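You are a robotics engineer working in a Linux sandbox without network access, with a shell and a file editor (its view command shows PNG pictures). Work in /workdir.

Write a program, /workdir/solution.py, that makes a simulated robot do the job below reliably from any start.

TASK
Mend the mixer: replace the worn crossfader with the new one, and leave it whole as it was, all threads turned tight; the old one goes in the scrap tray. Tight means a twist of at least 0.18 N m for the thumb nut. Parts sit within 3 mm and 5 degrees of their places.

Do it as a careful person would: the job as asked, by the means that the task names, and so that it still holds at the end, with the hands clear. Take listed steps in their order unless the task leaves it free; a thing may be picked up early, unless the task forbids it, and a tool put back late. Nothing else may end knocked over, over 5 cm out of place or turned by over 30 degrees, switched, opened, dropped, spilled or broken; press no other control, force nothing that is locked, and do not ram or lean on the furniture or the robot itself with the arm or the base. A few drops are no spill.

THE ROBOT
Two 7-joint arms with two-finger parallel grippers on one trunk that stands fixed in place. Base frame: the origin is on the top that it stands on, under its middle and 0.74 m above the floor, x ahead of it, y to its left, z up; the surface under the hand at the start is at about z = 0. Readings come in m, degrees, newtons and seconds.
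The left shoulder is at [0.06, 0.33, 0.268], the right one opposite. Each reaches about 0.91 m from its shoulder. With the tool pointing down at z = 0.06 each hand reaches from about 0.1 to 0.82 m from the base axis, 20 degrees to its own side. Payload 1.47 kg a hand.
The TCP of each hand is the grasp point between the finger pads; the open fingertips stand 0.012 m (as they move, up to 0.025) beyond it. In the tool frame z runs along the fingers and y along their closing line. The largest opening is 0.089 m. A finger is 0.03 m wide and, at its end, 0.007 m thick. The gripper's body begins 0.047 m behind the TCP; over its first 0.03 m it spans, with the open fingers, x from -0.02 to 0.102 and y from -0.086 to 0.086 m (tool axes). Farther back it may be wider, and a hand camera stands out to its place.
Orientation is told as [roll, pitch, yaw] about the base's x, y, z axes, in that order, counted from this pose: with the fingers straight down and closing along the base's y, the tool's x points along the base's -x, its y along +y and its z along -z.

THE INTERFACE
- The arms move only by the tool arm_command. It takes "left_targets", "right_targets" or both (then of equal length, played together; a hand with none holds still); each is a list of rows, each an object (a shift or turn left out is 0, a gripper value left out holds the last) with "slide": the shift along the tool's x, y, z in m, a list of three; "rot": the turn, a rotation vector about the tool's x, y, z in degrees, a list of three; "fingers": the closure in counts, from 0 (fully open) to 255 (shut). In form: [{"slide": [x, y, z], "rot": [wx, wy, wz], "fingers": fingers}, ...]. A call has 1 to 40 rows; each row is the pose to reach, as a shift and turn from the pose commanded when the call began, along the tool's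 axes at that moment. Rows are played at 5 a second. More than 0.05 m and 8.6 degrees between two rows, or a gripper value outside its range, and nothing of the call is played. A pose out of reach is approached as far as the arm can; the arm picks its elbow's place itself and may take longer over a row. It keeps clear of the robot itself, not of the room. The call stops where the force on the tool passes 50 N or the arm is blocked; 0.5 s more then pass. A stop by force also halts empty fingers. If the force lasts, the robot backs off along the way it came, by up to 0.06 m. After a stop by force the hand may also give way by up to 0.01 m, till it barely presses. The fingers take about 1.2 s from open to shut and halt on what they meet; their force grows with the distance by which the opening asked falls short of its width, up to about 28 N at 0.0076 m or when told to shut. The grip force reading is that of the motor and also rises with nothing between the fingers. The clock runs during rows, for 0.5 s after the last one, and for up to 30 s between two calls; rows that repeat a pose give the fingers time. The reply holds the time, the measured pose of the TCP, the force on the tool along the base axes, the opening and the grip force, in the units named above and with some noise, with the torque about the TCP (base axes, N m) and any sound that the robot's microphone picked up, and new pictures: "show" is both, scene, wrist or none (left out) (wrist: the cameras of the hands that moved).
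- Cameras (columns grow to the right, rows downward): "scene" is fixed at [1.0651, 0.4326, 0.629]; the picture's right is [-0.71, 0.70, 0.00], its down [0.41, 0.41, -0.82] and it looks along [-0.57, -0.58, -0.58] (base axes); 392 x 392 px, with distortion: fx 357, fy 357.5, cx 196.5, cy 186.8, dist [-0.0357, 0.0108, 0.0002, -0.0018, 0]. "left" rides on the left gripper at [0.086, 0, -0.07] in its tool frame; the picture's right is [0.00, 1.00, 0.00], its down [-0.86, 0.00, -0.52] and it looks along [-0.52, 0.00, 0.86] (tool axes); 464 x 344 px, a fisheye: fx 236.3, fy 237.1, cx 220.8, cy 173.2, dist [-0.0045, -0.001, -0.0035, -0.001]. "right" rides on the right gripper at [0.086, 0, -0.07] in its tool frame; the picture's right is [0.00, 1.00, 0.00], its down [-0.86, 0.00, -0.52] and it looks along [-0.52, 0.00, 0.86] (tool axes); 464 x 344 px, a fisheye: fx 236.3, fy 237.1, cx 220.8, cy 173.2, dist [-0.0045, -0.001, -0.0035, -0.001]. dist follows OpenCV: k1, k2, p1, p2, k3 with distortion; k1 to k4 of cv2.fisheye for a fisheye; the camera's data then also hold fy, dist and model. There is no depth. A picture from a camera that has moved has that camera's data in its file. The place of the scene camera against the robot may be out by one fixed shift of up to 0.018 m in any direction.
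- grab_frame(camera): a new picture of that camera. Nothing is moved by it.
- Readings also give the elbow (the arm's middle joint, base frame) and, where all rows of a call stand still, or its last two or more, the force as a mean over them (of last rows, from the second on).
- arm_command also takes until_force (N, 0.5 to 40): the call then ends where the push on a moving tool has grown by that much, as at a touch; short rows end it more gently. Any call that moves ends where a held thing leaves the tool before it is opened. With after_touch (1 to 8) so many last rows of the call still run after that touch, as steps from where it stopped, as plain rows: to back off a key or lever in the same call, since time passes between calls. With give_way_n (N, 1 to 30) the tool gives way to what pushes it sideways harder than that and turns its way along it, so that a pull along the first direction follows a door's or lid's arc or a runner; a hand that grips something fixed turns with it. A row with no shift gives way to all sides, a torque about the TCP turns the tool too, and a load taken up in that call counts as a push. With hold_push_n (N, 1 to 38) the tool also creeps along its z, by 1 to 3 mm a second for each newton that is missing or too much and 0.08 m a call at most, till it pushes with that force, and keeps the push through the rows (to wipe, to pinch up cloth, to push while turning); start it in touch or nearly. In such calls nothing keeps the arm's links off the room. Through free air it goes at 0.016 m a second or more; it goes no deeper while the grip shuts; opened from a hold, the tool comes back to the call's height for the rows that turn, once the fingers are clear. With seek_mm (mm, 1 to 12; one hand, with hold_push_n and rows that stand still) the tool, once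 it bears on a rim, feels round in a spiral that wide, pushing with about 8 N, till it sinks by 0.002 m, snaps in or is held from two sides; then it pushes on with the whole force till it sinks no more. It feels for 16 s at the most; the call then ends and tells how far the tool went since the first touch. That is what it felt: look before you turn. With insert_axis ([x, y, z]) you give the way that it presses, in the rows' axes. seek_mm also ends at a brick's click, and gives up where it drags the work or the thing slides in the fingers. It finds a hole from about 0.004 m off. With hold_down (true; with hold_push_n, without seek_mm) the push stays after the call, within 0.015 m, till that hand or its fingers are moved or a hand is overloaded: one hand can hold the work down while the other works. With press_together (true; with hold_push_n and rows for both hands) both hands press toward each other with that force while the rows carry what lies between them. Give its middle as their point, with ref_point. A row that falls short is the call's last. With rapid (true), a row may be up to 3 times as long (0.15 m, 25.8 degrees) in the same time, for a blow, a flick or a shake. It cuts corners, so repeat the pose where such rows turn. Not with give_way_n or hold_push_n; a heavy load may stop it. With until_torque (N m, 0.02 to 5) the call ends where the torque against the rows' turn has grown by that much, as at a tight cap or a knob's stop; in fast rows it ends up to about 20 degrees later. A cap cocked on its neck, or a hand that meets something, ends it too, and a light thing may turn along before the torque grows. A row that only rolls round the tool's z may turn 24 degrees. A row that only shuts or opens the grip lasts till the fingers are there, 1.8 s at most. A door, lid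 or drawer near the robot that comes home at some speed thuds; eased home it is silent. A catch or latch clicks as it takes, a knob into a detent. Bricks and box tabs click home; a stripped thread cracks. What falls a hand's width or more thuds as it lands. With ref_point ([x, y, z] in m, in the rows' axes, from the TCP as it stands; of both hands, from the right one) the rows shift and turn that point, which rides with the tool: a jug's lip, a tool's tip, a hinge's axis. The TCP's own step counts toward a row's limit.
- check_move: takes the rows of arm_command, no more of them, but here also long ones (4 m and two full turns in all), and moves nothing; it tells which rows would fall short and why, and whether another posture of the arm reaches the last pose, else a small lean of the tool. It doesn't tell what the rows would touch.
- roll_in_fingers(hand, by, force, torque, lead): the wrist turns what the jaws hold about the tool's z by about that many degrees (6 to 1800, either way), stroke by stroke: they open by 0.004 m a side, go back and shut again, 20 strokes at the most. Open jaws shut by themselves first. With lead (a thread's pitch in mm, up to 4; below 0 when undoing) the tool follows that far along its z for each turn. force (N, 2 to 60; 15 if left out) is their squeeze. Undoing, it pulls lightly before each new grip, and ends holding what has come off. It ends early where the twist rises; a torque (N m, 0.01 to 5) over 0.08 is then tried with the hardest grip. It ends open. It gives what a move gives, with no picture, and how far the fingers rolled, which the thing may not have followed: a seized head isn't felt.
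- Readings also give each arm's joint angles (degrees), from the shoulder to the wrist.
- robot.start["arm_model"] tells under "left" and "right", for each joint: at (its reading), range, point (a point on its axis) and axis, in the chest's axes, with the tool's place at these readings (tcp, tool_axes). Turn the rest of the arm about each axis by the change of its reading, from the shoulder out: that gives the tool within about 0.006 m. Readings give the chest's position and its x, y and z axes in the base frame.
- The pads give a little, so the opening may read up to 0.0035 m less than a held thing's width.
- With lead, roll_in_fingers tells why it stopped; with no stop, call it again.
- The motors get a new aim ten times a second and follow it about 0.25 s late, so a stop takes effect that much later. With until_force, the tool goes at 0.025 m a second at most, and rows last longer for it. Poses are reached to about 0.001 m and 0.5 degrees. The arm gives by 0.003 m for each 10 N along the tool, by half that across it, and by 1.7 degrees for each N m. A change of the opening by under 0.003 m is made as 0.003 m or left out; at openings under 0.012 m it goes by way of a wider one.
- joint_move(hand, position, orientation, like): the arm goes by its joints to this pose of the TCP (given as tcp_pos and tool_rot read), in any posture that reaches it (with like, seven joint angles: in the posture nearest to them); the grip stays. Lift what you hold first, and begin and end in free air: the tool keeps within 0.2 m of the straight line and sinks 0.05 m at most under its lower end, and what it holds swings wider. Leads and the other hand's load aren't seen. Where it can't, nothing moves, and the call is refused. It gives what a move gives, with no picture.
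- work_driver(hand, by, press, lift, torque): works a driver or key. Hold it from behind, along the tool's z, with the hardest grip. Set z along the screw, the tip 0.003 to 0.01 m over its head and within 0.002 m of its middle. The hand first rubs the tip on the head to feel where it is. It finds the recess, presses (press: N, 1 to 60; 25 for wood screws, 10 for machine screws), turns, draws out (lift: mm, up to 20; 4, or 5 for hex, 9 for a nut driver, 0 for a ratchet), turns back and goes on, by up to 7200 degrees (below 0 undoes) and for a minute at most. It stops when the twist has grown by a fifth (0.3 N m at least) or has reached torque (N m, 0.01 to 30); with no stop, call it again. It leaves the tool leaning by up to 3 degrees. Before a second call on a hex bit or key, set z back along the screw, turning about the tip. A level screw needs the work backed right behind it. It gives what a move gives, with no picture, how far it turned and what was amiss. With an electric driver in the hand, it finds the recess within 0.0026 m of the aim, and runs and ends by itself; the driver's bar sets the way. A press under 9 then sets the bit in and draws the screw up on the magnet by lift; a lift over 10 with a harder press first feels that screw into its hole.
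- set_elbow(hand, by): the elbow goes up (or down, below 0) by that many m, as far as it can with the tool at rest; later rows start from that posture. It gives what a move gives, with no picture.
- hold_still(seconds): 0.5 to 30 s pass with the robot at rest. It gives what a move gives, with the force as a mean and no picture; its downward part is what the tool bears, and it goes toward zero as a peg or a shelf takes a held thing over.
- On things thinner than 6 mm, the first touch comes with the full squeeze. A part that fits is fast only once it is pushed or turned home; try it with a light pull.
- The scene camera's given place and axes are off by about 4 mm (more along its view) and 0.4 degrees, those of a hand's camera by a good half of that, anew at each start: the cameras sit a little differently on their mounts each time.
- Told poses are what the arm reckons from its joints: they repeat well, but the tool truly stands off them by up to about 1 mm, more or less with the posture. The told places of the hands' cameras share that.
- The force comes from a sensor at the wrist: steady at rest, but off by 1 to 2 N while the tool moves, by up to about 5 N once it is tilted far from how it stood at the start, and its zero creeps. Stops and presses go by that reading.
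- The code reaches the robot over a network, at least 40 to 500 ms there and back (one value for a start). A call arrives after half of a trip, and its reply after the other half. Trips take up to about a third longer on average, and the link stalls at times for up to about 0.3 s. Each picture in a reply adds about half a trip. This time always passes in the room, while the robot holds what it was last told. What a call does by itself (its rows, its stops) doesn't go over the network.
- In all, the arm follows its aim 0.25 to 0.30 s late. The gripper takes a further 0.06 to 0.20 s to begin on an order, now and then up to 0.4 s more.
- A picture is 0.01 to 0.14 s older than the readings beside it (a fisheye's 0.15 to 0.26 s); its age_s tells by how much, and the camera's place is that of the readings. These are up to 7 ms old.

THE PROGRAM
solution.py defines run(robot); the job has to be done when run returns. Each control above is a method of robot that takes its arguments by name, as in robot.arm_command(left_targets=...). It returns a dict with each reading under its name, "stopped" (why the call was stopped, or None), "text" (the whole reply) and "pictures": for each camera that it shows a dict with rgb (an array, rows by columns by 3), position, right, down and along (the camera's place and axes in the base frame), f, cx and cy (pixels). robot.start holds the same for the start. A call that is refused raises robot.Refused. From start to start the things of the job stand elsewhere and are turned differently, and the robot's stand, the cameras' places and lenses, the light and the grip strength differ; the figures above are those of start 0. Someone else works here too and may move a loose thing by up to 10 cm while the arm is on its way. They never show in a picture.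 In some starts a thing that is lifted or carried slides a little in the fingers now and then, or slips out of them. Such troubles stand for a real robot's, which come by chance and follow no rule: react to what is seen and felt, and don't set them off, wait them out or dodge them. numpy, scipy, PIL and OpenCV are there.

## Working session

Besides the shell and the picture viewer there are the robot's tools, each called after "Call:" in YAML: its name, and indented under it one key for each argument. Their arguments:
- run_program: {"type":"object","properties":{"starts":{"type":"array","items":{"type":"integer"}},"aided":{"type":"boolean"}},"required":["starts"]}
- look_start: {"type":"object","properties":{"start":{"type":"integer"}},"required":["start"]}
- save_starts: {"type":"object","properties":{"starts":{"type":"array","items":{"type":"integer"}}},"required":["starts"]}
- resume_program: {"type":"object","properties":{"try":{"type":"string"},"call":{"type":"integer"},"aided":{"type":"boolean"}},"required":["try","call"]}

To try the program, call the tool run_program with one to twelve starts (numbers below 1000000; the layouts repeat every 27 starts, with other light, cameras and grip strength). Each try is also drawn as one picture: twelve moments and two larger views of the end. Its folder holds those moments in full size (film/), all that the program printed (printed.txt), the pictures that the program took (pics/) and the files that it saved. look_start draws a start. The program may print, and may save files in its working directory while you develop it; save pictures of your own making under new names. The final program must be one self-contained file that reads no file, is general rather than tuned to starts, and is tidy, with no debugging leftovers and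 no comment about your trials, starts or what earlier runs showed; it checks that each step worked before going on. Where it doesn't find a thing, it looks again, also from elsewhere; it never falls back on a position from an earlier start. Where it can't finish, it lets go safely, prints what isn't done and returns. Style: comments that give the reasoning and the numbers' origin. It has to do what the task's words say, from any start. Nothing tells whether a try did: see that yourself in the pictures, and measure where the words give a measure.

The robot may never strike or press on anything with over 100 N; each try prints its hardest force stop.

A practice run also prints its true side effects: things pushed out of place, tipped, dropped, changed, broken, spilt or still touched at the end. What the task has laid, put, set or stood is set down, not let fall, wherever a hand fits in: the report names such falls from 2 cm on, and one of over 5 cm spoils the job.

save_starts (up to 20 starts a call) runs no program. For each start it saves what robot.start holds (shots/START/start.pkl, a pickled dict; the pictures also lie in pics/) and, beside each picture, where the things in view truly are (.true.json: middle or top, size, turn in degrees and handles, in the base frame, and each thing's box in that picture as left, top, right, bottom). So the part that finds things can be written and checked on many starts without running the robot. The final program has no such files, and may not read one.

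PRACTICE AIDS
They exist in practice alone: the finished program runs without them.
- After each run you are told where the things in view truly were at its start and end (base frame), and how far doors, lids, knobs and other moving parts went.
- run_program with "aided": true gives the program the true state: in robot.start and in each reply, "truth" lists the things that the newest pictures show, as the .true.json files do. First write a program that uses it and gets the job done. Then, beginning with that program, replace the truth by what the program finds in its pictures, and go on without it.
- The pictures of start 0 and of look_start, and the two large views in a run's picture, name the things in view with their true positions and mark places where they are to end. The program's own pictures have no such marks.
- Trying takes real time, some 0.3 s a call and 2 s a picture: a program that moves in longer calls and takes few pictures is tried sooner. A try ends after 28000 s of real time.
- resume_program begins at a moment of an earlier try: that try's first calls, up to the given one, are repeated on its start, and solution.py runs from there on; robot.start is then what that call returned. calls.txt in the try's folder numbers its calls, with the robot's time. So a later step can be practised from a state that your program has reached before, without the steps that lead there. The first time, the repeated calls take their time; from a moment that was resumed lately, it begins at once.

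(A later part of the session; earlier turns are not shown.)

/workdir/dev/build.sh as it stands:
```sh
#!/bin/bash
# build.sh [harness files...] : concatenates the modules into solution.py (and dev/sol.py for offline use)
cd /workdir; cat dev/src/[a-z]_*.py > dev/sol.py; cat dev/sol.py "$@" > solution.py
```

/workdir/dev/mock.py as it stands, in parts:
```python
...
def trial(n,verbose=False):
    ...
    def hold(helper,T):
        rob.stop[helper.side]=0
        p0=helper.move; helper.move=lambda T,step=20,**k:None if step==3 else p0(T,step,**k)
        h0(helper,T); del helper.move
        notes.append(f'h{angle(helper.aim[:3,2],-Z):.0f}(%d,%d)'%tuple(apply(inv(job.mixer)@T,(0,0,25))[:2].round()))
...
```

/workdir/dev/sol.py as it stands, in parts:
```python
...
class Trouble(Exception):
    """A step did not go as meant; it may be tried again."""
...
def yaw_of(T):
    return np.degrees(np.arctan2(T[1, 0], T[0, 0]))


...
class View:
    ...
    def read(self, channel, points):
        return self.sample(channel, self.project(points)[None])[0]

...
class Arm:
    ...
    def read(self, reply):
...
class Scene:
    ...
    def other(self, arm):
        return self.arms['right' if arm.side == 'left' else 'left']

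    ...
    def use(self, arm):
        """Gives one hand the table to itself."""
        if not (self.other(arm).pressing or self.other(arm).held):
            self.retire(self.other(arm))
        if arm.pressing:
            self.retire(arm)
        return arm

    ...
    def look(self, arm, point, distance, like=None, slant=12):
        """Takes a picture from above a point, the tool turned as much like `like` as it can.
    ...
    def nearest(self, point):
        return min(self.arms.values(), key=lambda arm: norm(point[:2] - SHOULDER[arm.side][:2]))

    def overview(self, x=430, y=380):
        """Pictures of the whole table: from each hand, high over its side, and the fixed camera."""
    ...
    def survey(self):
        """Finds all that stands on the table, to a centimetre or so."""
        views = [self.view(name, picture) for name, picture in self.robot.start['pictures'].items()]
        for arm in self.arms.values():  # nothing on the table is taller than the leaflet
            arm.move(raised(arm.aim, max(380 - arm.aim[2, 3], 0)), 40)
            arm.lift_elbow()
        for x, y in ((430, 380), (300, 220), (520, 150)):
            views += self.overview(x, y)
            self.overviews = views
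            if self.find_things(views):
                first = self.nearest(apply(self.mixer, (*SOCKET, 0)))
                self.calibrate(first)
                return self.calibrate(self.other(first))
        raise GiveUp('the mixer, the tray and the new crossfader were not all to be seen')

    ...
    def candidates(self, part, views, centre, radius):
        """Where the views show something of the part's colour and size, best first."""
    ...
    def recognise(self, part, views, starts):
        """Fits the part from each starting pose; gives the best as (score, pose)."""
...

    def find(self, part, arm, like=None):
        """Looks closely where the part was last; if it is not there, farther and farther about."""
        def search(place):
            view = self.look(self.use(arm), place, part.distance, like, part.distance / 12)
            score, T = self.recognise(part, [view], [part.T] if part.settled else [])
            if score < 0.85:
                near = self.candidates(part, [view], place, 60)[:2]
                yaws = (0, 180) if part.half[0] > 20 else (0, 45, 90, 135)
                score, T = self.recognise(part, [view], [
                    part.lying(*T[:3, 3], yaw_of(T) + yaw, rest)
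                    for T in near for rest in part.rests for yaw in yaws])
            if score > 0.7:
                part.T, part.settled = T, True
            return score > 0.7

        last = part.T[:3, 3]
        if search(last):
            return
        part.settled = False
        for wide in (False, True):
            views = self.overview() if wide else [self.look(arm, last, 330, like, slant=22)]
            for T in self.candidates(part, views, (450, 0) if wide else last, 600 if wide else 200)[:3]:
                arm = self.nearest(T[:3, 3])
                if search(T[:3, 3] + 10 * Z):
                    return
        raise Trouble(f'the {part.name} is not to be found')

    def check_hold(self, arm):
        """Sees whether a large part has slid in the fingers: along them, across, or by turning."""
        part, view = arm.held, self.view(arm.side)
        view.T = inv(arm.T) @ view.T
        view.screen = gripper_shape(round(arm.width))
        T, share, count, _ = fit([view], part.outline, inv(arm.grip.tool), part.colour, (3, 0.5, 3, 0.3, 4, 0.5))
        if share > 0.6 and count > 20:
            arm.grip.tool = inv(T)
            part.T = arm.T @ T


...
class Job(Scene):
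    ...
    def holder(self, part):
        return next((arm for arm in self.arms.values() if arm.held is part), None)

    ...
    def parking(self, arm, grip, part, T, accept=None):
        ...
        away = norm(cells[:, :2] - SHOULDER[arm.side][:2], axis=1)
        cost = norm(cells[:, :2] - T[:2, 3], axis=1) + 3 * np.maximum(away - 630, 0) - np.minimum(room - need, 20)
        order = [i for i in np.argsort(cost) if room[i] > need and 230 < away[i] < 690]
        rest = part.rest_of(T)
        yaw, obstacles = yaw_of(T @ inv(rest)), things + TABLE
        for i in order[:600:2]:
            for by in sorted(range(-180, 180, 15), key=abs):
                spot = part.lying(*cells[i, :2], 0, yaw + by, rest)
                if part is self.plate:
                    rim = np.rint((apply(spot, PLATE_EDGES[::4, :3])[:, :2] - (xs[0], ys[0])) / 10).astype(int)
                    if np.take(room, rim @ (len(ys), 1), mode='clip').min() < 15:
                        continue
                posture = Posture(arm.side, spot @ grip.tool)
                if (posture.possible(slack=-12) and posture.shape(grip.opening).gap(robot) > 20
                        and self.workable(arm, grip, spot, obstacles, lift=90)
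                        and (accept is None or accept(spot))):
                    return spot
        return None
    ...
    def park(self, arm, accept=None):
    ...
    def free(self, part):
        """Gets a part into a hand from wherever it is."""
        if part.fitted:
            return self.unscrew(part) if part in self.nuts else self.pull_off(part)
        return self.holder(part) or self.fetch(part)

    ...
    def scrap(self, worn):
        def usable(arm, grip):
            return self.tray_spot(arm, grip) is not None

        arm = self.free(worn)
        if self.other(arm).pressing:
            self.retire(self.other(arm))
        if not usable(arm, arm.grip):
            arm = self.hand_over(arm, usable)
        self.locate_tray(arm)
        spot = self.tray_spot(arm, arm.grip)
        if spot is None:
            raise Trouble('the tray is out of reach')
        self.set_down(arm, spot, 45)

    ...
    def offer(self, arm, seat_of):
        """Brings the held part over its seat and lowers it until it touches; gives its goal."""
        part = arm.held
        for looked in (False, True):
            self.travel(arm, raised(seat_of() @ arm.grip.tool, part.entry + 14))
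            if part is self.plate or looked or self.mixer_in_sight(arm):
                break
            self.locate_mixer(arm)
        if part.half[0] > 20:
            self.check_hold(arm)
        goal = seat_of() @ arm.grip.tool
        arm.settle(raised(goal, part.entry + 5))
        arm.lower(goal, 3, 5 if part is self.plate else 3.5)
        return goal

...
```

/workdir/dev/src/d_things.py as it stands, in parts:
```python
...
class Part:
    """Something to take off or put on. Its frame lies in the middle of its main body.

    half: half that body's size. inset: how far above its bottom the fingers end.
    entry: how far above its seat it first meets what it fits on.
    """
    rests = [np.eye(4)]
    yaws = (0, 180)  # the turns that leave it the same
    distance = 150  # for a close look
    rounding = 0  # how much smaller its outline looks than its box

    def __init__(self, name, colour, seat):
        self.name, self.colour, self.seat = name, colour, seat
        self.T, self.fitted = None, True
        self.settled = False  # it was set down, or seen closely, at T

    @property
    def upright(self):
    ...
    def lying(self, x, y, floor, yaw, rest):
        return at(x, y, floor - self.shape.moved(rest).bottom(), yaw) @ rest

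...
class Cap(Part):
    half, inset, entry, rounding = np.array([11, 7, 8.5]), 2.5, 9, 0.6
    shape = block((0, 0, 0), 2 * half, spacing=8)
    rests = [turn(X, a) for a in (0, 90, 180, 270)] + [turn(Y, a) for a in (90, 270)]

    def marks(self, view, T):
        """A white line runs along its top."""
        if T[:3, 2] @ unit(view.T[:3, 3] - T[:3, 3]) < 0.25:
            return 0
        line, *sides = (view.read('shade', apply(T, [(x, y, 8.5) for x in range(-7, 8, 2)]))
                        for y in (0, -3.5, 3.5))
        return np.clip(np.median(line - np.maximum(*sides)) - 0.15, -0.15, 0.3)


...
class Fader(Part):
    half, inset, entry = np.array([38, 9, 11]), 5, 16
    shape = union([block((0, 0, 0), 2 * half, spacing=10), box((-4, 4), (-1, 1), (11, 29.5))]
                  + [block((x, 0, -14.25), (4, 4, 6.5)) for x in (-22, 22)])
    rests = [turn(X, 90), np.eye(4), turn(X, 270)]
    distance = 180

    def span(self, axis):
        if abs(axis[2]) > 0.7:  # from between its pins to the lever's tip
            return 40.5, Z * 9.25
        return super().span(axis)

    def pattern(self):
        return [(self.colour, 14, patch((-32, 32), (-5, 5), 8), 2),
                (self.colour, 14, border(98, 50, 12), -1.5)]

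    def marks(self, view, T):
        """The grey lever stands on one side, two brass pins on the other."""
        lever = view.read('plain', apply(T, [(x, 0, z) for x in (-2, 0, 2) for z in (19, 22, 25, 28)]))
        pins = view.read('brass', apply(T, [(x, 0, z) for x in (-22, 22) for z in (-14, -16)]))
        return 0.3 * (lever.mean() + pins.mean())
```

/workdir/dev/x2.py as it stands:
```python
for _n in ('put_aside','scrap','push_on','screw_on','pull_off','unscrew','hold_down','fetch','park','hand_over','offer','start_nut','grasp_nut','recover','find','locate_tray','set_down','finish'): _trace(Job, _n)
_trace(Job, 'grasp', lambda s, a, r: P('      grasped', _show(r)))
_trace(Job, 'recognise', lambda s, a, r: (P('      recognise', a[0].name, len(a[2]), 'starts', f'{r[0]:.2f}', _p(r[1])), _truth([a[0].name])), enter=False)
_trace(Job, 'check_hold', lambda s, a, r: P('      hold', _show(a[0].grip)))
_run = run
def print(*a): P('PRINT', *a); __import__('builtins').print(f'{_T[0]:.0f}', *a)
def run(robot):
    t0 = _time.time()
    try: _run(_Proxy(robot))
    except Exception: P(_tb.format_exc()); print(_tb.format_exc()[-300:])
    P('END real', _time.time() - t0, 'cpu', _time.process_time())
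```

View /workdir/v/a.png

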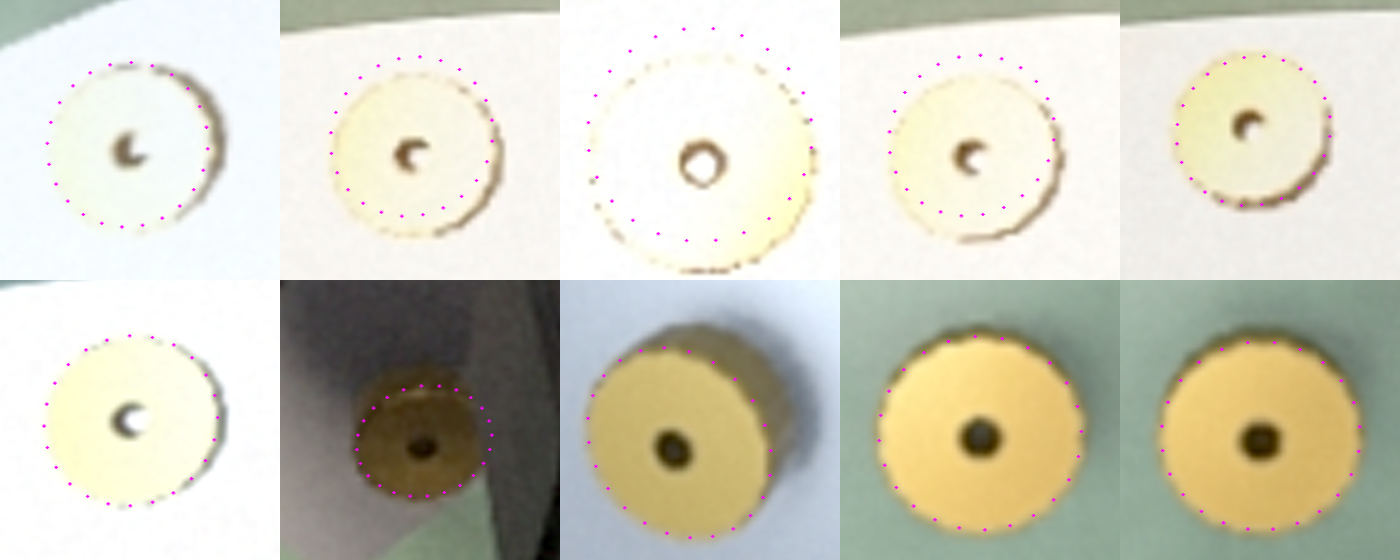

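```bash
cd /workdir && cat > dev/sub.py <<'E'
def sub(f,a,b,n=1):
    f='/workdir/dev/src/'+{'a':'a_geometry','b':'b_robot_model','c':'c_vision','d':'d_things','e':'e_arm','f':'f_scene','g':'g_job'}[f]+'.py'
    s=open(f).read(); assert s.count(a)==n,(f,a,s.count(a)); open(f,'w').write(s.replace(a,b))
def between(f,a,b,new):
    f='/workdir/dev/src/'+{'a':'a_geometry','b':'b_robot_model','c':'c_vision','d':'d_things','e':'e_arm','f':'f_scene','g':'g_job'}[f]+'.py'
    s=open(f).read(); i=s.index(a); j=s.index(b,i) if b else len(s); open(f,'w').write(s[:i]+new+s[j:])
E
python3 - <<'E'
import sys; sys.path.insert(0,'dev')
from sub import *
between('f',"    def find(self, part","    def check_hold",'''    def find(self, part, arm, like=None):
        """Looks closely where the part was last; if it is not there, farther and farther about."""
        def search(place, slant):
            view = self.look(self.use(arm), place, part.distance, like, slant)
            score, T = self.recognise(part, [view], [part.T] if part.settled else [])
            if score < part.sure:
                yaws = (0, 180) if part.half[0] > 20 else (0, 45, 90, 135)
                starts = [part.lying(*T[:3, 3], yaw_of(T) + yaw, rest)
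                          for T in self.candidates(part, [view], place, 60)[:2]
                          for rest in part.rests for yaw in yaws]
                score, T = self.recognise(part, [view], starts + [part.T] * part.settled)
            if score > 0.55:
                part.T, part.settled = T, True
            return score > 0.55

        last = part.T[:3, 3]
        if search(last, part.distance / 12):
            return
        for wide in (False, True):  # another slant also gets rid of glare
            views = self.overview() if wide else [self.look(arm, last, 330, like, slant=22)]
            for T in self.candidates(part, views, (450, 0) if wide else last, 600 if wide else 200)[:3]:
                arm = self.nearest(T[:3, 3])
                if search(T[:3, 3] + 10 * Z, 18 if wide else 26):
                    return
        raise Trouble(f'the {part.name} is not to be found')

''')
sub('d',"    rounding = 0  #","    sure = 0.65  # a score from which no other pose need be tried\n    rounding = 0  #")
sub('d',"half, inset, entry, rounding = np.array([11, 7, 8.5]), 2.5, 9, 0.6","half, inset, entry, rounding, sure = np.array([11, 7, 8.5]), 2.5, 9, 0.6, 0.9")
sub('d',"    distance = 180\n","    distance, sure = 180, 0.95\n")
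sub('f','''"""Sees whether a large part has slid in the fingers: along them, across, or by turning."""''','''"""Sees whether the plate has slid in the fingers: along them, across, or by turning."""''')
sub('g',"        if part.half[0] > 20:\n            self.check_hold","        if part is self.plate:\n            self.check_hold")
sub('g','''        arm = self.free(worn)
        if self.other(arm).pressing:''','''        if self.holder(worn):  # it would not go as it was held
            self.park(self.holder(worn))
        arm = self.free(worn)
        if self.other(arm).pressing:''')
E
dev/build.sh; sed -i 's/None if step==3 else p0/None if step==3 else p0/' dev/mock.py; time OMP_NUM_THREADS=1 python3 dev/mock.py 2>&1 | cut -c1-260
```

```text
1 ok 756s cpu 18 | h20(0,25) L|h35(0,55) L|L|<270> L|<270> L|L|h20(0,25) L|Re L @390,-280,90|L|<270> L|<270> L|L|L|L
0 ok 804s cpu 25 | h20(0,25) L|h35(0,55) L|h35(0,55) L|<270> L|<270> L|L|h20(0,25) L Re @460,-210,89|Re L @460,-209,90|L|<270> L|<270> L|R|L|L
3 ok 843s cpu 21 | h20(-28,25) L|h35(-28,55) R|h35(85,55) L|<270> R|<270> L|L|h20(-28,25) L|R32x Re L @389,-279,89|L|<270> R|<270> L|L|R|L
2 ok 753s cpu 18 | h65(-40,-120) L|h35(-28,55) L|L|<270> L|<270> L|L|h20(-85,25) L|Re L @390,-280,89|L|<270> L|<270> L|L|L|L
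5 ok 794s cpu 22 | h20(28,25) L|h35(28,25) L|h35(85,55) L|<270> L|<270> L|L|h20(28,25) L|R8x R8e L @669,-70,90|L|<270> L|<270> L|L|L|L
4 ok 1040s cpu 20 | h20(-28,25) L8|h35(0,55) L8|L|<80> L24|<270> L|L|h20(-28,25) L8 Re @460,-279,89|Re L8 @460,-279,89|L|<80> L24|<270> L|L|L-8|L-8
6 ok 789s cpu 20 | h20(-28,25) L|h35(-28,55) L|L|<270> R|<270> L|L|h20(-28,25) L|R16e L @460,279,90|L|<270> R|<270> L|L|L|L
7 ok 996s cpu 21 | h20(0,25) L|h35(-85,55) L|h35(0,55) L|<110> L24|<270> L|L|h20(0,25) L Re @460,-209,89|R8e L @460,-279,90|L|<110> L24|<270> L|L|L|L
8 ok 754s cpu 19 | h20(-28,25) L|h35(0,55) L|L|<270> L|<270> L|L|h20(-28,25) L|R16e L @390,-280,89|L|<270> L|<270> L|L|L|L
9 ok 976s cpu 21 | h20(-28,25) L8|h35(-85,55) L|h20(0,55) L|<120> L16|<270> L|L|h20(-28,25) L8|R8e L8 @530,279,90|L|<120> L16|<270> L|L|L|L-8
11 ok 780s cpu 23 | h20(-85,25) L|h35(-85,55) L|h35(0,55) L|<270> L|<270> L|L|h20(-85,25) L|R8e L @459,-279,90|L|<270> L|<270> L|L|L|L
10 ok 986s cpu 29 | h20(28,25) R|R|h35(28,55) R|<270> R|<120> R24|R|h20(28,25) R|R8e Le R @460,280,180|R|<270> R|<120> R24|R|R|R
13 ok 780s cpu 20 | h35(-28,25) L|h65(-85,-55) L|h35(0,55) L|<270> L|<270> L|L|h20(-85,25) L|R8e L @669,-139,89|L|<270> L|<270> L|L|L|L
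12 ok 806s cpu 19 | h20(-28,25) L|h35(-28,55) L|L|<270> R|<270> L|L|h20(-28,25) L|R16x R8e L @530,279,90|L|<270> R|<270> L|L|L|L
15 ok 818s cpu 21 | h20(-28,25) L|h35(-28,55) L|L|<270> R|<270> L|L|h20(-28,25) L|R16x Re L @389,-280,90|L|<270> R|<270> L|L|L|L
14 ok 737s cpu 22 | h20(-28,25) L|h35(0,55) L|L|<270> L|<270> L|L|h20(28,25) L|R8e L @670,0,90|L|<270> L|<270> L|L|L|L
16 ok 749s cpu 17 | h65(-40,-120) L|L|L|<270> L|<270> L|L|h50(28,25) L|Re L @390,-280,90|L|<270> L|<270> L|L|R|L
18 ok 765s cpu 25 | h20(-28,25) L|h35(-28,55) L|L|<270> L|<270> L|L|h20(-28,25) L|Le R24 @459,279,239|L|<270> L|<270> L|L|L|L
19 ok 1063s cpu 21 | h20(0,25) L|h50(-28,25) R|h35(0,55) L|<120> R24|<270> L|R|h20(0,25) L Re @390,-279,90|Re L @390,-279,89|R|<120> R24|<270> L|L|R|L
20 ok 906s cpu 22 | h65(-40,-120) L|L|L|<270> L|<140> L16|L|h50(0,25) L|Le R16 @249,210,319|L|<270> L|<140> L16|L|L|L
21 ok 814s cpu 21 | h20(-28,25) L|h50(-28,25) L|L|<270> R|<270> L|L|h20(-85,25) L|R8x Re L @389,-280,90|L|<270> R|<270> L|L|L|L
23 ok 762s cpu 16 | h20(28,25) L|h35(0,55) L|L|<270> L|<270> L|L|h20(28,25) L|R16e L @389,-280,89|L|<270> L|<270> L|L|L|L
22 ok 807s cpu 33 | h20(-28,25) L|h35(-28,55) L|L|<270> R|<270> L|L|h20(-28,25) L|R16x Re L @459,-210,89|L|<270> R|<270> L|L|L|L
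24 ok 939s cpu 16 | h65(-40,-120) L|L|L|<270> L|<130> L24|L|h35(-85,25) L|Rx R8e L @460,279,89|L|<270> L|<130> L24|L|L|L
25 ok 890s cpu 24 | h20(-28,25) L|h50(-40,-120) R|h35(0,85) L|<270> R|<270> L|L|h20(-28,25) L|Rx Re L @390,279,90|L|<270> R|<270> L|L|L|L
26 ok 735s cpu 20 | h65(-40,-120) L|L|L|<270> L|<270> L|L|h50(28,25) L|R16e L @389,-280,89|L|<270> L|<270> L|L|L|L
real	4m45.147s
user	9m10.802s
sys	0m1.467s
```

```bash
cd /workdir && dev/build.sh dev/harness.py dev/x2.py
```

```text
(no output)
```

Call:
run_program:
  starts: [29,30,31,32,37,39,45,47,50,51,52,54]
  aided: true

```text
start 29: the program ran to its end; ended at 1084 s after 392 calls; force stops 0; side effects: none; picture: runs/016_start29/film.png
truly, at the start (base frame, m): scratch mixer middle [0.574, 0.269, 0.045], turned 59.0 degrees; fader plate middle [0.627, 0.237, 0.085], turned 59.0 degrees; new crossfader middle [0.745, -0.188, 0.009], turned -63.0 degrees; thumb nut middle [0.614, 0.157, 0.082], turned 59.0 degrees; thumb nut middle [0.692, 0.287, 0.082], turned 59.0 degrees; channel fader cap middle [0.573, 0.216, 0.086], turned 59.0 degrees; channel fader cap middle [0.62, 0.295, 0.086], turned 59.0 degrees; crossfader cap middle [0.652, 0.223, 0.086], turned 59.0 degrees; scrap top [0.565, -0.05, 0.004], turned 70.0 degrees; leaflet middle [0.284, 0.155, 0.133], turned 89.0 degrees; scrap tray middle [0.565, -0.05, 0.015], turned 70.0 degrees; packing block middle [0.7, -0.09, 0.007], turned 90.0 degrees
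truly, at the end (base frame, m): scratch mixer middle [0.573, 0.273, 0.045], turned 60.0 degrees; fader plate middle [0.626, 0.242, 0.085], turned 60.0 degrees; new crossfader middle [0.651, 0.228, 0.063], turned 60.0 degrees; thumb nut middle [0.615, 0.161, 0.082], turned 69.0 degrees; thumb nut middle [0.69, 0.293, 0.082], turned 30.0 degrees; channel fader cap middle [0.573, 0.22, 0.086], turned 60.0 degrees; channel fader cap middle [0.618, 0.3, 0.086], turned 60.0 degrees; crossfader cap middle [0.651, 0.228, 0.086], turned 60.0 degrees; worn crossfader middle [0.568, -0.048, 0.028], turned 68.0 degrees; scrap top [0.565, -0.05, 0.004], turned 70.0 degrees
606 Trying again: the new crossfader slipped from the fingers
1079 The crossfader is replaced.

start 30: the program ran to its end; ended at 965 s after 411 calls; force stops 1, the hardest at 63 N; side effects: none; picture: runs/016_start30/film.png
truly, at the start (base frame, m): scratch mixer middle [0.549, 0.025, 0.045], turned 112.0 degrees; fader plate middle [0.607, 0.048, 0.085], turned 112.0 degrees; new crossfader middle [0.799, -0.005, 0.009], turned -168.0 degrees; thumb nut middle [0.663, -0.011, 0.082], turned 112.0 degrees; thumb nut middle [0.606, 0.13, 0.082], turned 112.0 degrees; channel fader cap middle [0.591, -0.008, 0.086], turned 112.0 degrees; channel fader cap middle [0.556, 0.077, 0.086], turned 112.0 degrees; crossfader cap middle [0.633, 0.059, 0.086], turned 112.0 degrees; scrap top [0.55, -0.21, 0.004], turned 90.0 degrees; leaflet middle [0.262, 0.063, 0.133], turned 89.0 degrees; scrap tray middle [0.55, -0.21, 0.015], turned 90.0 degrees
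truly, at the end (base frame, m): scratch mixer middle [0.552, 0.026, 0.045], turned 112.0 degrees; fader plate middle [0.57, 0.27, 0.013], turned 23.0 degrees; new crossfader middle [0.799, -0.005, 0.009], turned -168.0 degrees; thumb nut middle [0.441, 0.17, 0.008], turned 12.0 degrees; thumb nut middle [0.56, 0.41, 0.008], turned 25.0 degrees; channel fader cap middle [0.67, -0.29, 0.009], turned 112.0 degrees; channel fader cap middle [0.689, 0.351, 0.009], turned 112.0 degrees; crossfader cap middle [0.709, 0.192, 0.009], turned 112.0 degrees; worn crossfader middle [0.534, -0.209, 0.013], turned 88.0 degrees; scrap top [0.55, -0.21, 0.004], turned 90.0 degrees
579 Trying again: the worn crossfader does not come off
710 Trying again: the new crossfader is not to be found
764 Trying again: the new crossfader is not to be found
830 Trying again: the new crossfader is not to be found
895 Trying again: the new crossfader is not to be found
959 Stopped: the new crossfader is not to be found. Not done: fit the new crossfader; put the plate back; tighten a thumb nut; tighten a thumb nut; put a channel fader cap back; put a channel fader cap back; put a crossfader cap back

start 31: the program ran to its end; ended at 1371 s after 518 calls; force stops 0; side effects: none; picture: runs/016_start31/film.png
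truly, at the start (base frame, m): scratch mixer middle [0.658, 0.056, 0.045], turned 119.0 degrees; fader plate middle [0.712, 0.085, 0.085], turned 119.0 degrees; new crossfader middle [0.558, -0.146, 0.009], turned 18.0 degrees; thumb nut middle [0.775, 0.033, 0.082], turned 119.0 degrees; thumb nut middle [0.702, 0.167, 0.082], turned 119.0 degrees; channel fader cap middle [0.702, 0.028, 0.086], turned 119.0 degrees; channel fader cap middle [0.658, 0.109, 0.086], turned 119.0 degrees; crossfader cap middle [0.737, 0.099, 0.086], turned 119.0 degrees; scrap top [0.55, -0.31, 0.004], turned 90.0 degrees; leaflet middle [0.288, -0.024, 0.133], turned 83.0 degrees; scrap tray middle [0.55, -0.31, 0.015], turned 90.0 degrees
truly, at the end (base frame, m): scratch mixer middle [0.658, 0.056, 0.045], turned 119.0 degrees; fader plate middle [0.712, 0.086, 0.085], turned 119.0 degrees; new crossfader middle [0.736, 0.1, 0.063], turned 119.0 degrees; thumb nut middle [0.775, 0.034, 0.082], turned -174.0 degrees; thumb nut middle [0.702, 0.167, 0.082], turned 126.0 degrees; channel fader cap middle [0.703, 0.029, 0.086], turned -62.0 degrees; channel fader cap middle [0.658, 0.109, 0.086], turned 119.0 degrees; crossfader cap middle [0.736, 0.1, 0.086], turned 118.0 degrees; worn crossfader middle [0.537, -0.286, 0.013], turned -100.0 degrees; scrap top [0.55, -0.304, 0.004], turned 90.0 degrees
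586 Trying again: the fader plate does not come off
712 Trying again: the fingers met something at the new crossfader
744 Trying again: the fingers did not close on the new crossfader
1364 The crossfader is replaced.

start 32: the program ran to its end; ended at 1016 s after 408 calls; force stops 0; side effects: none; picture: runs/016_start32/film.png
truly, at the start (base frame, m): scratch mixer middle [0.567, 0.179, 0.045], turned 139.0 degrees; fader plate middle [0.608, 0.226, 0.085], turned 139.0 degrees; new crossfader middle [0.73, -0.079, 0.009], turned 12.0 degrees; thumb nut middle [0.685, 0.198, 0.082], turned 139.0 degrees; thumb nut middle [0.57, 0.298, 0.082], turned 139.0 degrees; channel fader cap middle [0.619, 0.168, 0.086], turned 139.0 degrees; channel fader cap middle [0.549, 0.229, 0.086], turned 139.0 degrees; crossfader cap middle [0.626, 0.247, 0.086], turned 139.0 degrees; scrap top [0.55, -0.21, 0.004], turned 90.0 degrees; leaflet middle [0.276, 0.063, 0.133], turned 93.0 degrees; scrap tray middle [0.55, -0.21, 0.015], turned 90.0 degrees
truly, at the end (base frame, m): scratch mixer middle [0.566, 0.18, 0.045], turned 139.0 degrees; fader plate middle [0.606, 0.227, 0.085], turned 139.0 degrees; new crossfader middle [0.625, 0.248, 0.063], turned 139.0 degrees; thumb nut middle [0.683, 0.2, 0.082], turned 146.0 degrees; thumb nut middle [0.568, 0.299, 0.082], turned 143.0 degrees; channel fader cap middle [0.618, 0.17, 0.086], turned 140.0 degrees; channel fader cap middle [0.548, 0.23, 0.086], turned 140.0 degrees; crossfader cap middle [0.624, 0.248, 0.086], turned 140.0 degrees; worn crossfader middle [0.536, -0.21, 0.013], turned 88.0 degrees; scrap top [0.55, -0.21, 0.004], turned 90.0 degrees
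1010 The crossfader is replaced.

start 37: the program ran to its end; ended at 1274 s after 481 calls; force stops 0; side effects: cf scrap was pushed out of place; cf card was pushed out of place; picture: runs/016_start37/film.png
truly, at the start (base frame, m): scratch mixer middle [0.63, -0.087, 0.045], turned 75.0 degrees; fader plate middle [0.69, -0.104, 0.085], turned 75.0 degrees; new crossfader middle [0.78, -0.324, 0.009], turned -116.0 degrees; thumb nut middle [0.698, -0.185, 0.082], turned 75.0 degrees; thumb nut middle [0.739, -0.039, 0.082], turned 75.0 degrees; channel fader cap middle [0.643, -0.138, 0.086], turned 75.0 degrees; channel fader cap middle [0.667, -0.05, 0.086], turned 75.0 degrees; crossfader cap middle [0.717, -0.111, 0.086], turned 75.0 degrees; scrap top [0.55, -0.31, 0.004], turned 90.0 degrees; leaflet middle [0.3, -0.024, 0.133], turned 93.0 degrees; scrap tray middle [0.55, -0.31, 0.015], turned 90.0 degrees; packing block middle [0.7, -0.29, 0.007], turned 90.0 degrees
truly, at the end (base frame, m): scratch mixer middle [0.526, -0.376, 0.045], turned 36.0 degrees; fader plate middle [0.562, -0.426, 0.085], turned 36.0 degrees; new crossfader middle [0.579, -0.449, 0.063], turned 36.0 degrees; thumb nut middle [0.519, -0.495, 0.082], turned 1.0 degrees; thumb nut middle [0.642, -0.406, 0.082], turned 87.0 degrees; channel fader cap middle [0.504, -0.424, 0.086], turned 36.0 degrees; channel fader cap middle [0.579, -0.37, 0.086], turned 36.0 degrees; crossfader cap middle [0.497, -0.526, 0.009], turned 177.0 degrees; worn crossfader middle [0.402, -0.502, 0.013], turned 60.0 degrees; scrap top [0.383, -0.505, 0.004], turned 61.0 degrees; scrap tray middle [0.383, -0.505, 0.015], turned 61.0 degrees
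1211 Trying again: the right hand was stopped on its way
1219 Trying again: the right hand was stopped on its way
1227 Trying again: the right hand was stopped on its way
1235 Trying again: the right hand was stopped on its way
1269 Stopped: the crossfader cap is not to be found. Not done: put a crossfader cap back

start 39: the program ran to its end; ended at 842 s after 324 calls; force stops 0; side effects: none; picture: runs/016_start39/film.png
truly, at the start (base frame, m): scratch mixer middle [0.586, 0.098, 0.045], turned 67.0 degrees; fader plate middle [0.643, 0.074, 0.085], turned 67.0 degrees; new crossfader middle [0.78, -0.136, 0.009], turned 30.0 degrees; thumb nut middle [0.642, -0.008, 0.082], turned 67.0 degrees; thumb nut middle [0.7, 0.133, 0.082], turned 67.0 degrees; channel fader cap middle [0.592, 0.045, 0.086], turned 67.0 degrees; channel fader cap middle [0.627, 0.13, 0.086], turned 67.0 degrees; crossfader cap middle [0.669, 0.063, 0.086], turned 67.0 degrees; scrap top [0.55, -0.21, 0.004], turned 90.0 degrees; leaflet middle [0.304, -0.035, 0.133], turned 89.0 degrees; scrap tray middle [0.55, -0.21, 0.015], turned 90.0 degrees
truly, at the end (base frame, m): scratch mixer middle [0.585, 0.099, 0.045], turned 68.0 degrees; fader plate middle [0.682, 0.301, 0.013], turned -22.0 degrees; new crossfader middle [0.78, -0.136, 0.009], turned 30.0 degrees; thumb nut middle [0.547, -0.067, 0.008], turned -58.0 degrees; thumb nut middle [0.49, -0.051, 0.008], turned 72.0 degrees; channel fader cap middle [0.68, 0.431, 0.009], turned 68.0 degrees; channel fader cap middle [0.59, 0.44, 0.009], turned 67.0 degrees; crossfader cap middle [0.561, 0.39, 0.009], turned 67.0 degrees; worn crossfader middle [0.54, -0.21, 0.013], turned 88.0 degrees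; scrap top [0.55, -0.21, 0.004], turned 90.0 degrees
640 Trying again: the new crossfader is not to be found
688 Trying again: the new crossfader is not to be found
738 Trying again: the new crossfader is not to be found
788 Trying again: the new crossfader is not to be found
836 Stopped: the new crossfader is not to be found. Not done: fit the new crossfader; put the plate back; tighten a thumb nut; tighten a thumb nut; put a channel fader cap back; put a channel fader cap back; put a crossfader cap back

start 45: the program ran to its end; ended at 904 s after 380 calls; force stops 0; side effects: cf nut is still touched; picture: runs/016_start45/film.png
truly, at the start (base frame, m): scratch mixer middle [0.575, 0.179, 0.045], turned 80.0 degrees; fader plate middle [0.636, 0.168, 0.085], turned 80.0 degrees; new crossfader middle [0.522, -0.006, 0.009], turned -113.0 degrees; thumb nut middle [0.652, 0.088, 0.082], turned 80.0 degrees; thumb nut middle [0.679, 0.237, 0.082], turned 80.0 degrees; channel fader cap middle [0.592, 0.129, 0.086], turned 80.0 degrees; channel fader cap middle [0.609, 0.22, 0.086], turned 80.0 degrees; crossfader cap middle [0.664, 0.163, 0.086], turned 80.0 degrees; scrap top [0.576, -0.173, 0.004], turned -86.0 degrees; leaflet middle [0.275, 0.033, 0.133], turned 90.0 degrees; scrap tray middle [0.576, -0.173, 0.015], turned -86.0 degrees
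truly, at the end (base frame, m): scratch mixer middle [0.574, 0.179, 0.045], turned 79.0 degrees; fader plate middle [0.634, 0.168, 0.085], turned 79.0 degrees; new crossfader middle [0.662, 0.163, 0.063], turned -101.0 degrees; thumb nut middle [0.65, 0.088, 0.082], turned 23.0 degrees; thumb nut middle [0.338, 0.5, 0.358], turned 179.0 degrees; crossfader cap middle [0.549, 0.471, 0.009], turned 80.0 degrees; worn crossfader middle [0.558, -0.173, 0.013], turned 92.0 degrees; scrap top [0.576, -0.173, 0.004], turned -86.0 degrees
531 Trying again: the fingers did not close on the new crossfader
581 Trying again: the seat of the new crossfader is out of reach
837 Trying again: the nut is no longer between the fingers
851 Trying again: the fingers did not close on the thumb nut
867 Trying again: the fingers did not close on the thumb nut
880 Trying again: the fingers did not close on the thumb nut
897 Stopped: the fingers did not close on the thumb nut. Not done: tighten a thumb nut; put a channel fader cap back; put a channel fader cap back; put a crossfader cap back

start 47: the program ran to its end; ended at 608 s after 211 calls; force stops 1, the hardest at 50 N; side effects: none; picture: runs/016_start47/film.png
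truly, at the start (base frame, m): scratch mixer middle [0.638, 0.173, 0.045], turned 38.0 degrees; fader plate middle [0.676, 0.124, 0.085], turned 38.0 degrees; new crossfader middle [0.59, -0.047, 0.009], turned 175.0 degrees; thumb nut middle [0.635, 0.054, 0.082], turned 38.0 degrees; thumb nut middle [0.755, 0.147, 0.082], turned 38.0 degrees; channel fader cap middle [0.618, 0.124, 0.086], turned 38.0 degrees; channel fader cap middle [0.69, 0.181, 0.086], turned 38.0 degrees; crossfader cap middle [0.694, 0.102, 0.086], turned 38.0 degrees; scrap top [0.55, -0.21, 0.004], turned 90.0 degrees; leaflet middle [0.283, 0.01, 0.133], turned 89.0 degrees; scrap tray middle [0.55, -0.21, 0.015], turned 90.0 degrees; packing block middle [0.7, -0.19, 0.007], turned 90.0 degrees
truly, at the end (base frame, m): scratch mixer middle [0.638, 0.173, 0.045], turned 38.0 degrees; fader plate middle [0.541, 0.439, 0.013], turned 23.0 degrees; new crossfader middle [0.59, -0.047, 0.009], turned 175.0 degrees; thumb nut middle [0.5, -0.01, 0.008], turned -86.0 degrees; thumb nut middle [0.47, 0.111, 0.008], turned 120.0 degrees; channel fader cap middle [0.51, 0.06, 0.009], turned 38.0 degrees; channel fader cap middle [0.701, 0.369, 0.009], turned 38.0 degrees; crossfader cap middle [0.548, 0.011, 0.009], turned 23.0 degrees; worn crossfader middle [0.702, 0.095, 0.077], turned 38.0 degrees; scrap top [0.55, -0.21, 0.004], turned 90.0 degrees
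589 Trying again: the worn crossfader does not come off
602 Stopped: no hand can get at the worn crossfader. Not done: put the worn crossfader in the tray; fit the new crossfader; put the plate back; tighten a thumb nut; tighten a thumb nut; put a channel fader cap back; put a channel fader cap back; put a crossfader cap back

start 50: the program ran to its end; ended at 936 s after 370 calls; force stops 0; side effects: none; picture: runs/016_start50/film.png
truly, at the start (base frame, m): scratch mixer middle [0.58, 0.197, 0.045], turned 121.0 degrees; fader plate middle [0.633, 0.229, 0.085], turned 121.0 degrees; new crossfader middle [0.768, -0.192, 0.009], turned -14.0 degrees; thumb nut middle [0.698, 0.179, 0.082], turned 121.0 degrees; thumb nut middle [0.62, 0.309, 0.082], turned 121.0 degrees; channel fader cap middle [0.626, 0.171, 0.086], turned 121.0 degrees; channel fader cap middle [0.579, 0.25, 0.086], turned 121.0 degrees; crossfader cap middle [0.658, 0.243, 0.086], turned 121.0 degrees; scrap top [0.55, -0.11, 0.004], turned 90.0 degrees; leaflet middle [0.266, 0.253, 0.133], turned 92.0 degrees; scrap tray middle [0.55, -0.11, 0.015], turned 90.0 degrees; packing block middle [0.7, -0.09, 0.007], turned 90.0 degrees
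truly, at the end (base frame, m): scratch mixer middle [0.579, 0.198, 0.045], turned 121.0 degrees; fader plate middle [0.631, 0.229, 0.085], turned 121.0 degrees; new crossfader middle [0.656, 0.245, 0.063], turned 121.0 degrees; thumb nut middle [0.697, 0.181, 0.082], turned 85.0 degrees; thumb nut middle [0.618, 0.31, 0.082], turned 126.0 degrees; channel fader cap middle [0.625, 0.172, 0.086], turned 121.0 degrees; channel fader cap middle [0.577, 0.25, 0.086], turned 122.0 degrees; crossfader cap middle [0.656, 0.245, 0.086], turned 122.0 degrees; worn crossfader middle [0.548, -0.11, 0.028], turned 88.0 degrees; scrap top [0.55, -0.11, 0.004], turned 90.0 degrees; leaflet middle [0.266, 0.253, 0.133], turned 92.0 degrees
514 Trying again: the fingers met something at the new crossfader
931 The crossfader is replaced.

start 51: the program ran to its end; ended at 1206 s after 438 calls; force stops 2, the hardest at 50 N; side effects: none; picture: runs/016_start51/film.png
truly, at the start (base frame, m): scratch mixer middle [0.649, 0.151, 0.045], turned 37.0 degrees; fader plate middle [0.686, 0.101, 0.085], turned 37.0 degrees; new crossfader middle [0.687, -0.096, 0.009], turned 106.0 degrees; thumb nut middle [0.643, 0.032, 0.082], turned 37.0 degrees; thumb nut middle [0.765, 0.122, 0.082], turned 37.0 degrees; channel fader cap middle [0.628, 0.103, 0.086], turned 37.0 degrees; channel fader cap middle [0.701, 0.157, 0.086], turned 37.0 degrees; crossfader cap middle [0.703, 0.079, 0.086], turned 37.0 degrees; scrap top [0.536, -0.124, 0.004], turned 2.0 degrees; packing block middle [0.7, -0.19, 0.007], turned 90.0 degrees; scrap tray middle [0.536, -0.124, 0.015], turned 2.0 degrees; leaflet middle [0.297, 0.014, 0.133], turned 84.0 degrees
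truly, at the end (base frame, m): scratch mixer middle [0.587, 0.12, 0.045], turned 24.0 degrees; fader plate middle [0.612, 0.064, 0.085], turned 24.0 degrees; new crossfader middle [0.624, 0.038, 0.063], turned 24.0 degrees; thumb nut middle [0.555, 0.005, 0.082], turned 22.0 degrees; thumb nut middle [0.694, 0.066, 0.082], turned 87.0 degrees; channel fader cap middle [0.556, 0.078, 0.086], turned 24.0 degrees; channel fader cap middle [0.64, 0.115, 0.086], turned 24.0 degrees; crossfader cap middle [0.496, -0.02, 0.009], turned 12.0 degrees; worn crossfader middle [0.537, -0.126, 0.028], turned 4.0 degrees; scrap top [0.536, -0.124, 0.004], turned 2.0 degrees
1105 Trying again: the left hand was stopped on its way
1127 Trying again: the right hand was stopped on its way
1179 Trying again: the fingers met something at the crossfader cap
1190 Trying again: the fingers met something at the crossfader cap
1200 Stopped: the fingers met something at the crossfader cap. Not done: put a crossfader cap back

start 52: the program ran to its end; ended at 512 s after 216 calls; force stops 0; side effects: cf nut is still touched; picture: runs/016_start52/film.png
truly, at the start (base frame, m): scratch mixer middle [0.231, -0.105, 0.045], turned -97.0 degrees; fader plate middle [0.169, -0.098, 0.085], turned -97.0 degrees; new crossfader middle [0.123, 0.211, 0.009], turned 34.0 degrees; thumb nut middle [0.149, -0.018, 0.082], turned -97.0 degrees; thumb nut middle [0.13, -0.169, 0.082], turned -97.0 degrees; channel fader cap middle [0.211, -0.056, 0.086], turned -97.0 degrees; channel fader cap middle [0.199, -0.148, 0.086], turned -97.0 degrees; crossfader cap middle [0.141, -0.094, 0.086], turned -97.0 degrees; worn crossfader middle [0.141, -0.094, 0.063], turned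 -97.0 degrees; scrap top [0.25, 0.11, 0.004], turned -90.0 degrees; leaflet middle [0.515, -0.169, 0.133], turned -91.0 degrees; scrap tray middle [0.25, 0.11, 0.015], turned -90.0 degrees; packing block middle [0.1, 0.09, 0.007], turned -90.0 degrees
truly, at the end (base frame, m): scratch mixer middle [0.231, -0.104, 0.045], turned -97.0 degrees; fader plate middle [0.17, -0.096, 0.085], turned -97.0 degrees; new crossfader middle [0.123, 0.211, 0.009], turned 34.0 degrees; thumb nut middle [0.062, 0.146, 0.12], turned 158.0 degrees; thumb nut middle [0.13, -0.168, 0.082], turned -97.0 degrees; channel fader cap middle [0.372, 0.07, 0.009], turned -97.0 degrees; channel fader cap middle [0.551, 0.409, 0.009], turned -98.0 degrees; crossfader cap middle [0.559, 0.35, 0.009], turned -97.0 degrees; worn crossfader middle [0.142, -0.093, 0.063], turned -97.0 degrees; scrap top [0.25, 0.11, 0.004], turned -90.0 degrees; packing block middle [0.1, 0.09, 0.007], turned -90.0 degrees; scrap tray middle [0.25, 0.11, 0.015], turned -90.0 degrees
153 Trying again: the mixer is not under the helping hand
188 Trying again: row 1 steps farther than a row can; nothing moved
223 Trying again: row 1 steps farther than a row can; nothing moved
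258 Trying again: row 1 steps farther than a row can; nothing moved
492 Trying again: the thumb nut does not come to rest where it should
496 Trying again: the thumb nut does not come to rest where it should
500 Trying again: the thumb nut does not come to rest where it should
504 Trying again: the thumb nut does not come to rest where it should
508 Stopped: the thumb nut does not come to rest where it should. Not done: take off a thumb nut; take off a thumb nut; take off the plate; put the worn crossfader in the tray; fit the new crossfader; put the plate back; tighten a thumb nut; tighten a thumb nut; put a channel fader cap back; put a channel fader cap back; put a crossfader cap back
512 The right hand is not clear: the thumb nut does not come to rest where it should

start 54: the program ran to its end; ended at 1068 s after 430 calls; force stops 2, the hardest at 57 N; side effects: none; picture: runs/016_start54/film.png
truly, at the start (base frame, m): scratch mixer middle [0.598, 0.094, 0.045], turned 144.0 degrees; fader plate middle [0.634, 0.144, 0.085], turned 144.0 degrees; new crossfader middle [0.584, -0.149, 0.009], turned -137.0 degrees; thumb nut middle [0.713, 0.124, 0.082], turned 144.0 degrees; thumb nut middle [0.59, 0.213, 0.082], turned 144.0 degrees; channel fader cap middle [0.65, 0.088, 0.086], turned 144.0 degrees; channel fader cap middle [0.576, 0.142, 0.086], turned 144.0 degrees; crossfader cap middle [0.651, 0.167, 0.086], turned 144.0 degrees; scrap top [0.55, -0.31, 0.004], turned 90.0 degrees; leaflet middle [0.294, -0.051, 0.133], turned 83.0 degrees; scrap tray middle [0.55, -0.31, 0.015], turned 90.0 degrees
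truly, at the end (base frame, m): scratch mixer middle [0.601, 0.096, 0.045], turned 144.0 degrees; fader plate middle [0.637, 0.146, 0.085], turned 144.0 degrees; new crossfader middle [0.654, 0.169, 0.063], turned 144.0 degrees; thumb nut middle [0.717, 0.126, 0.082], turned 105.0 degrees; thumb nut middle [0.594, 0.215, 0.082], turned 114.0 degrees; channel fader cap middle [0.654, 0.09, 0.086], turned 144.0 degrees; channel fader cap middle [0.579, 0.144, 0.086], turned 144.0 degrees; crossfader cap middle [0.654, 0.169, 0.086], turned 144.0 degrees; worn crossfader middle [0.54, -0.312, 0.013], turned -92.0 degrees; scrap top [0.55, -0.31, 0.004], turned 90.0 degrees
487 Trying again: the worn crossfader does not come off
547 Trying again: the worn crossfader does not come off
1064 The crossfader is replaced.
```

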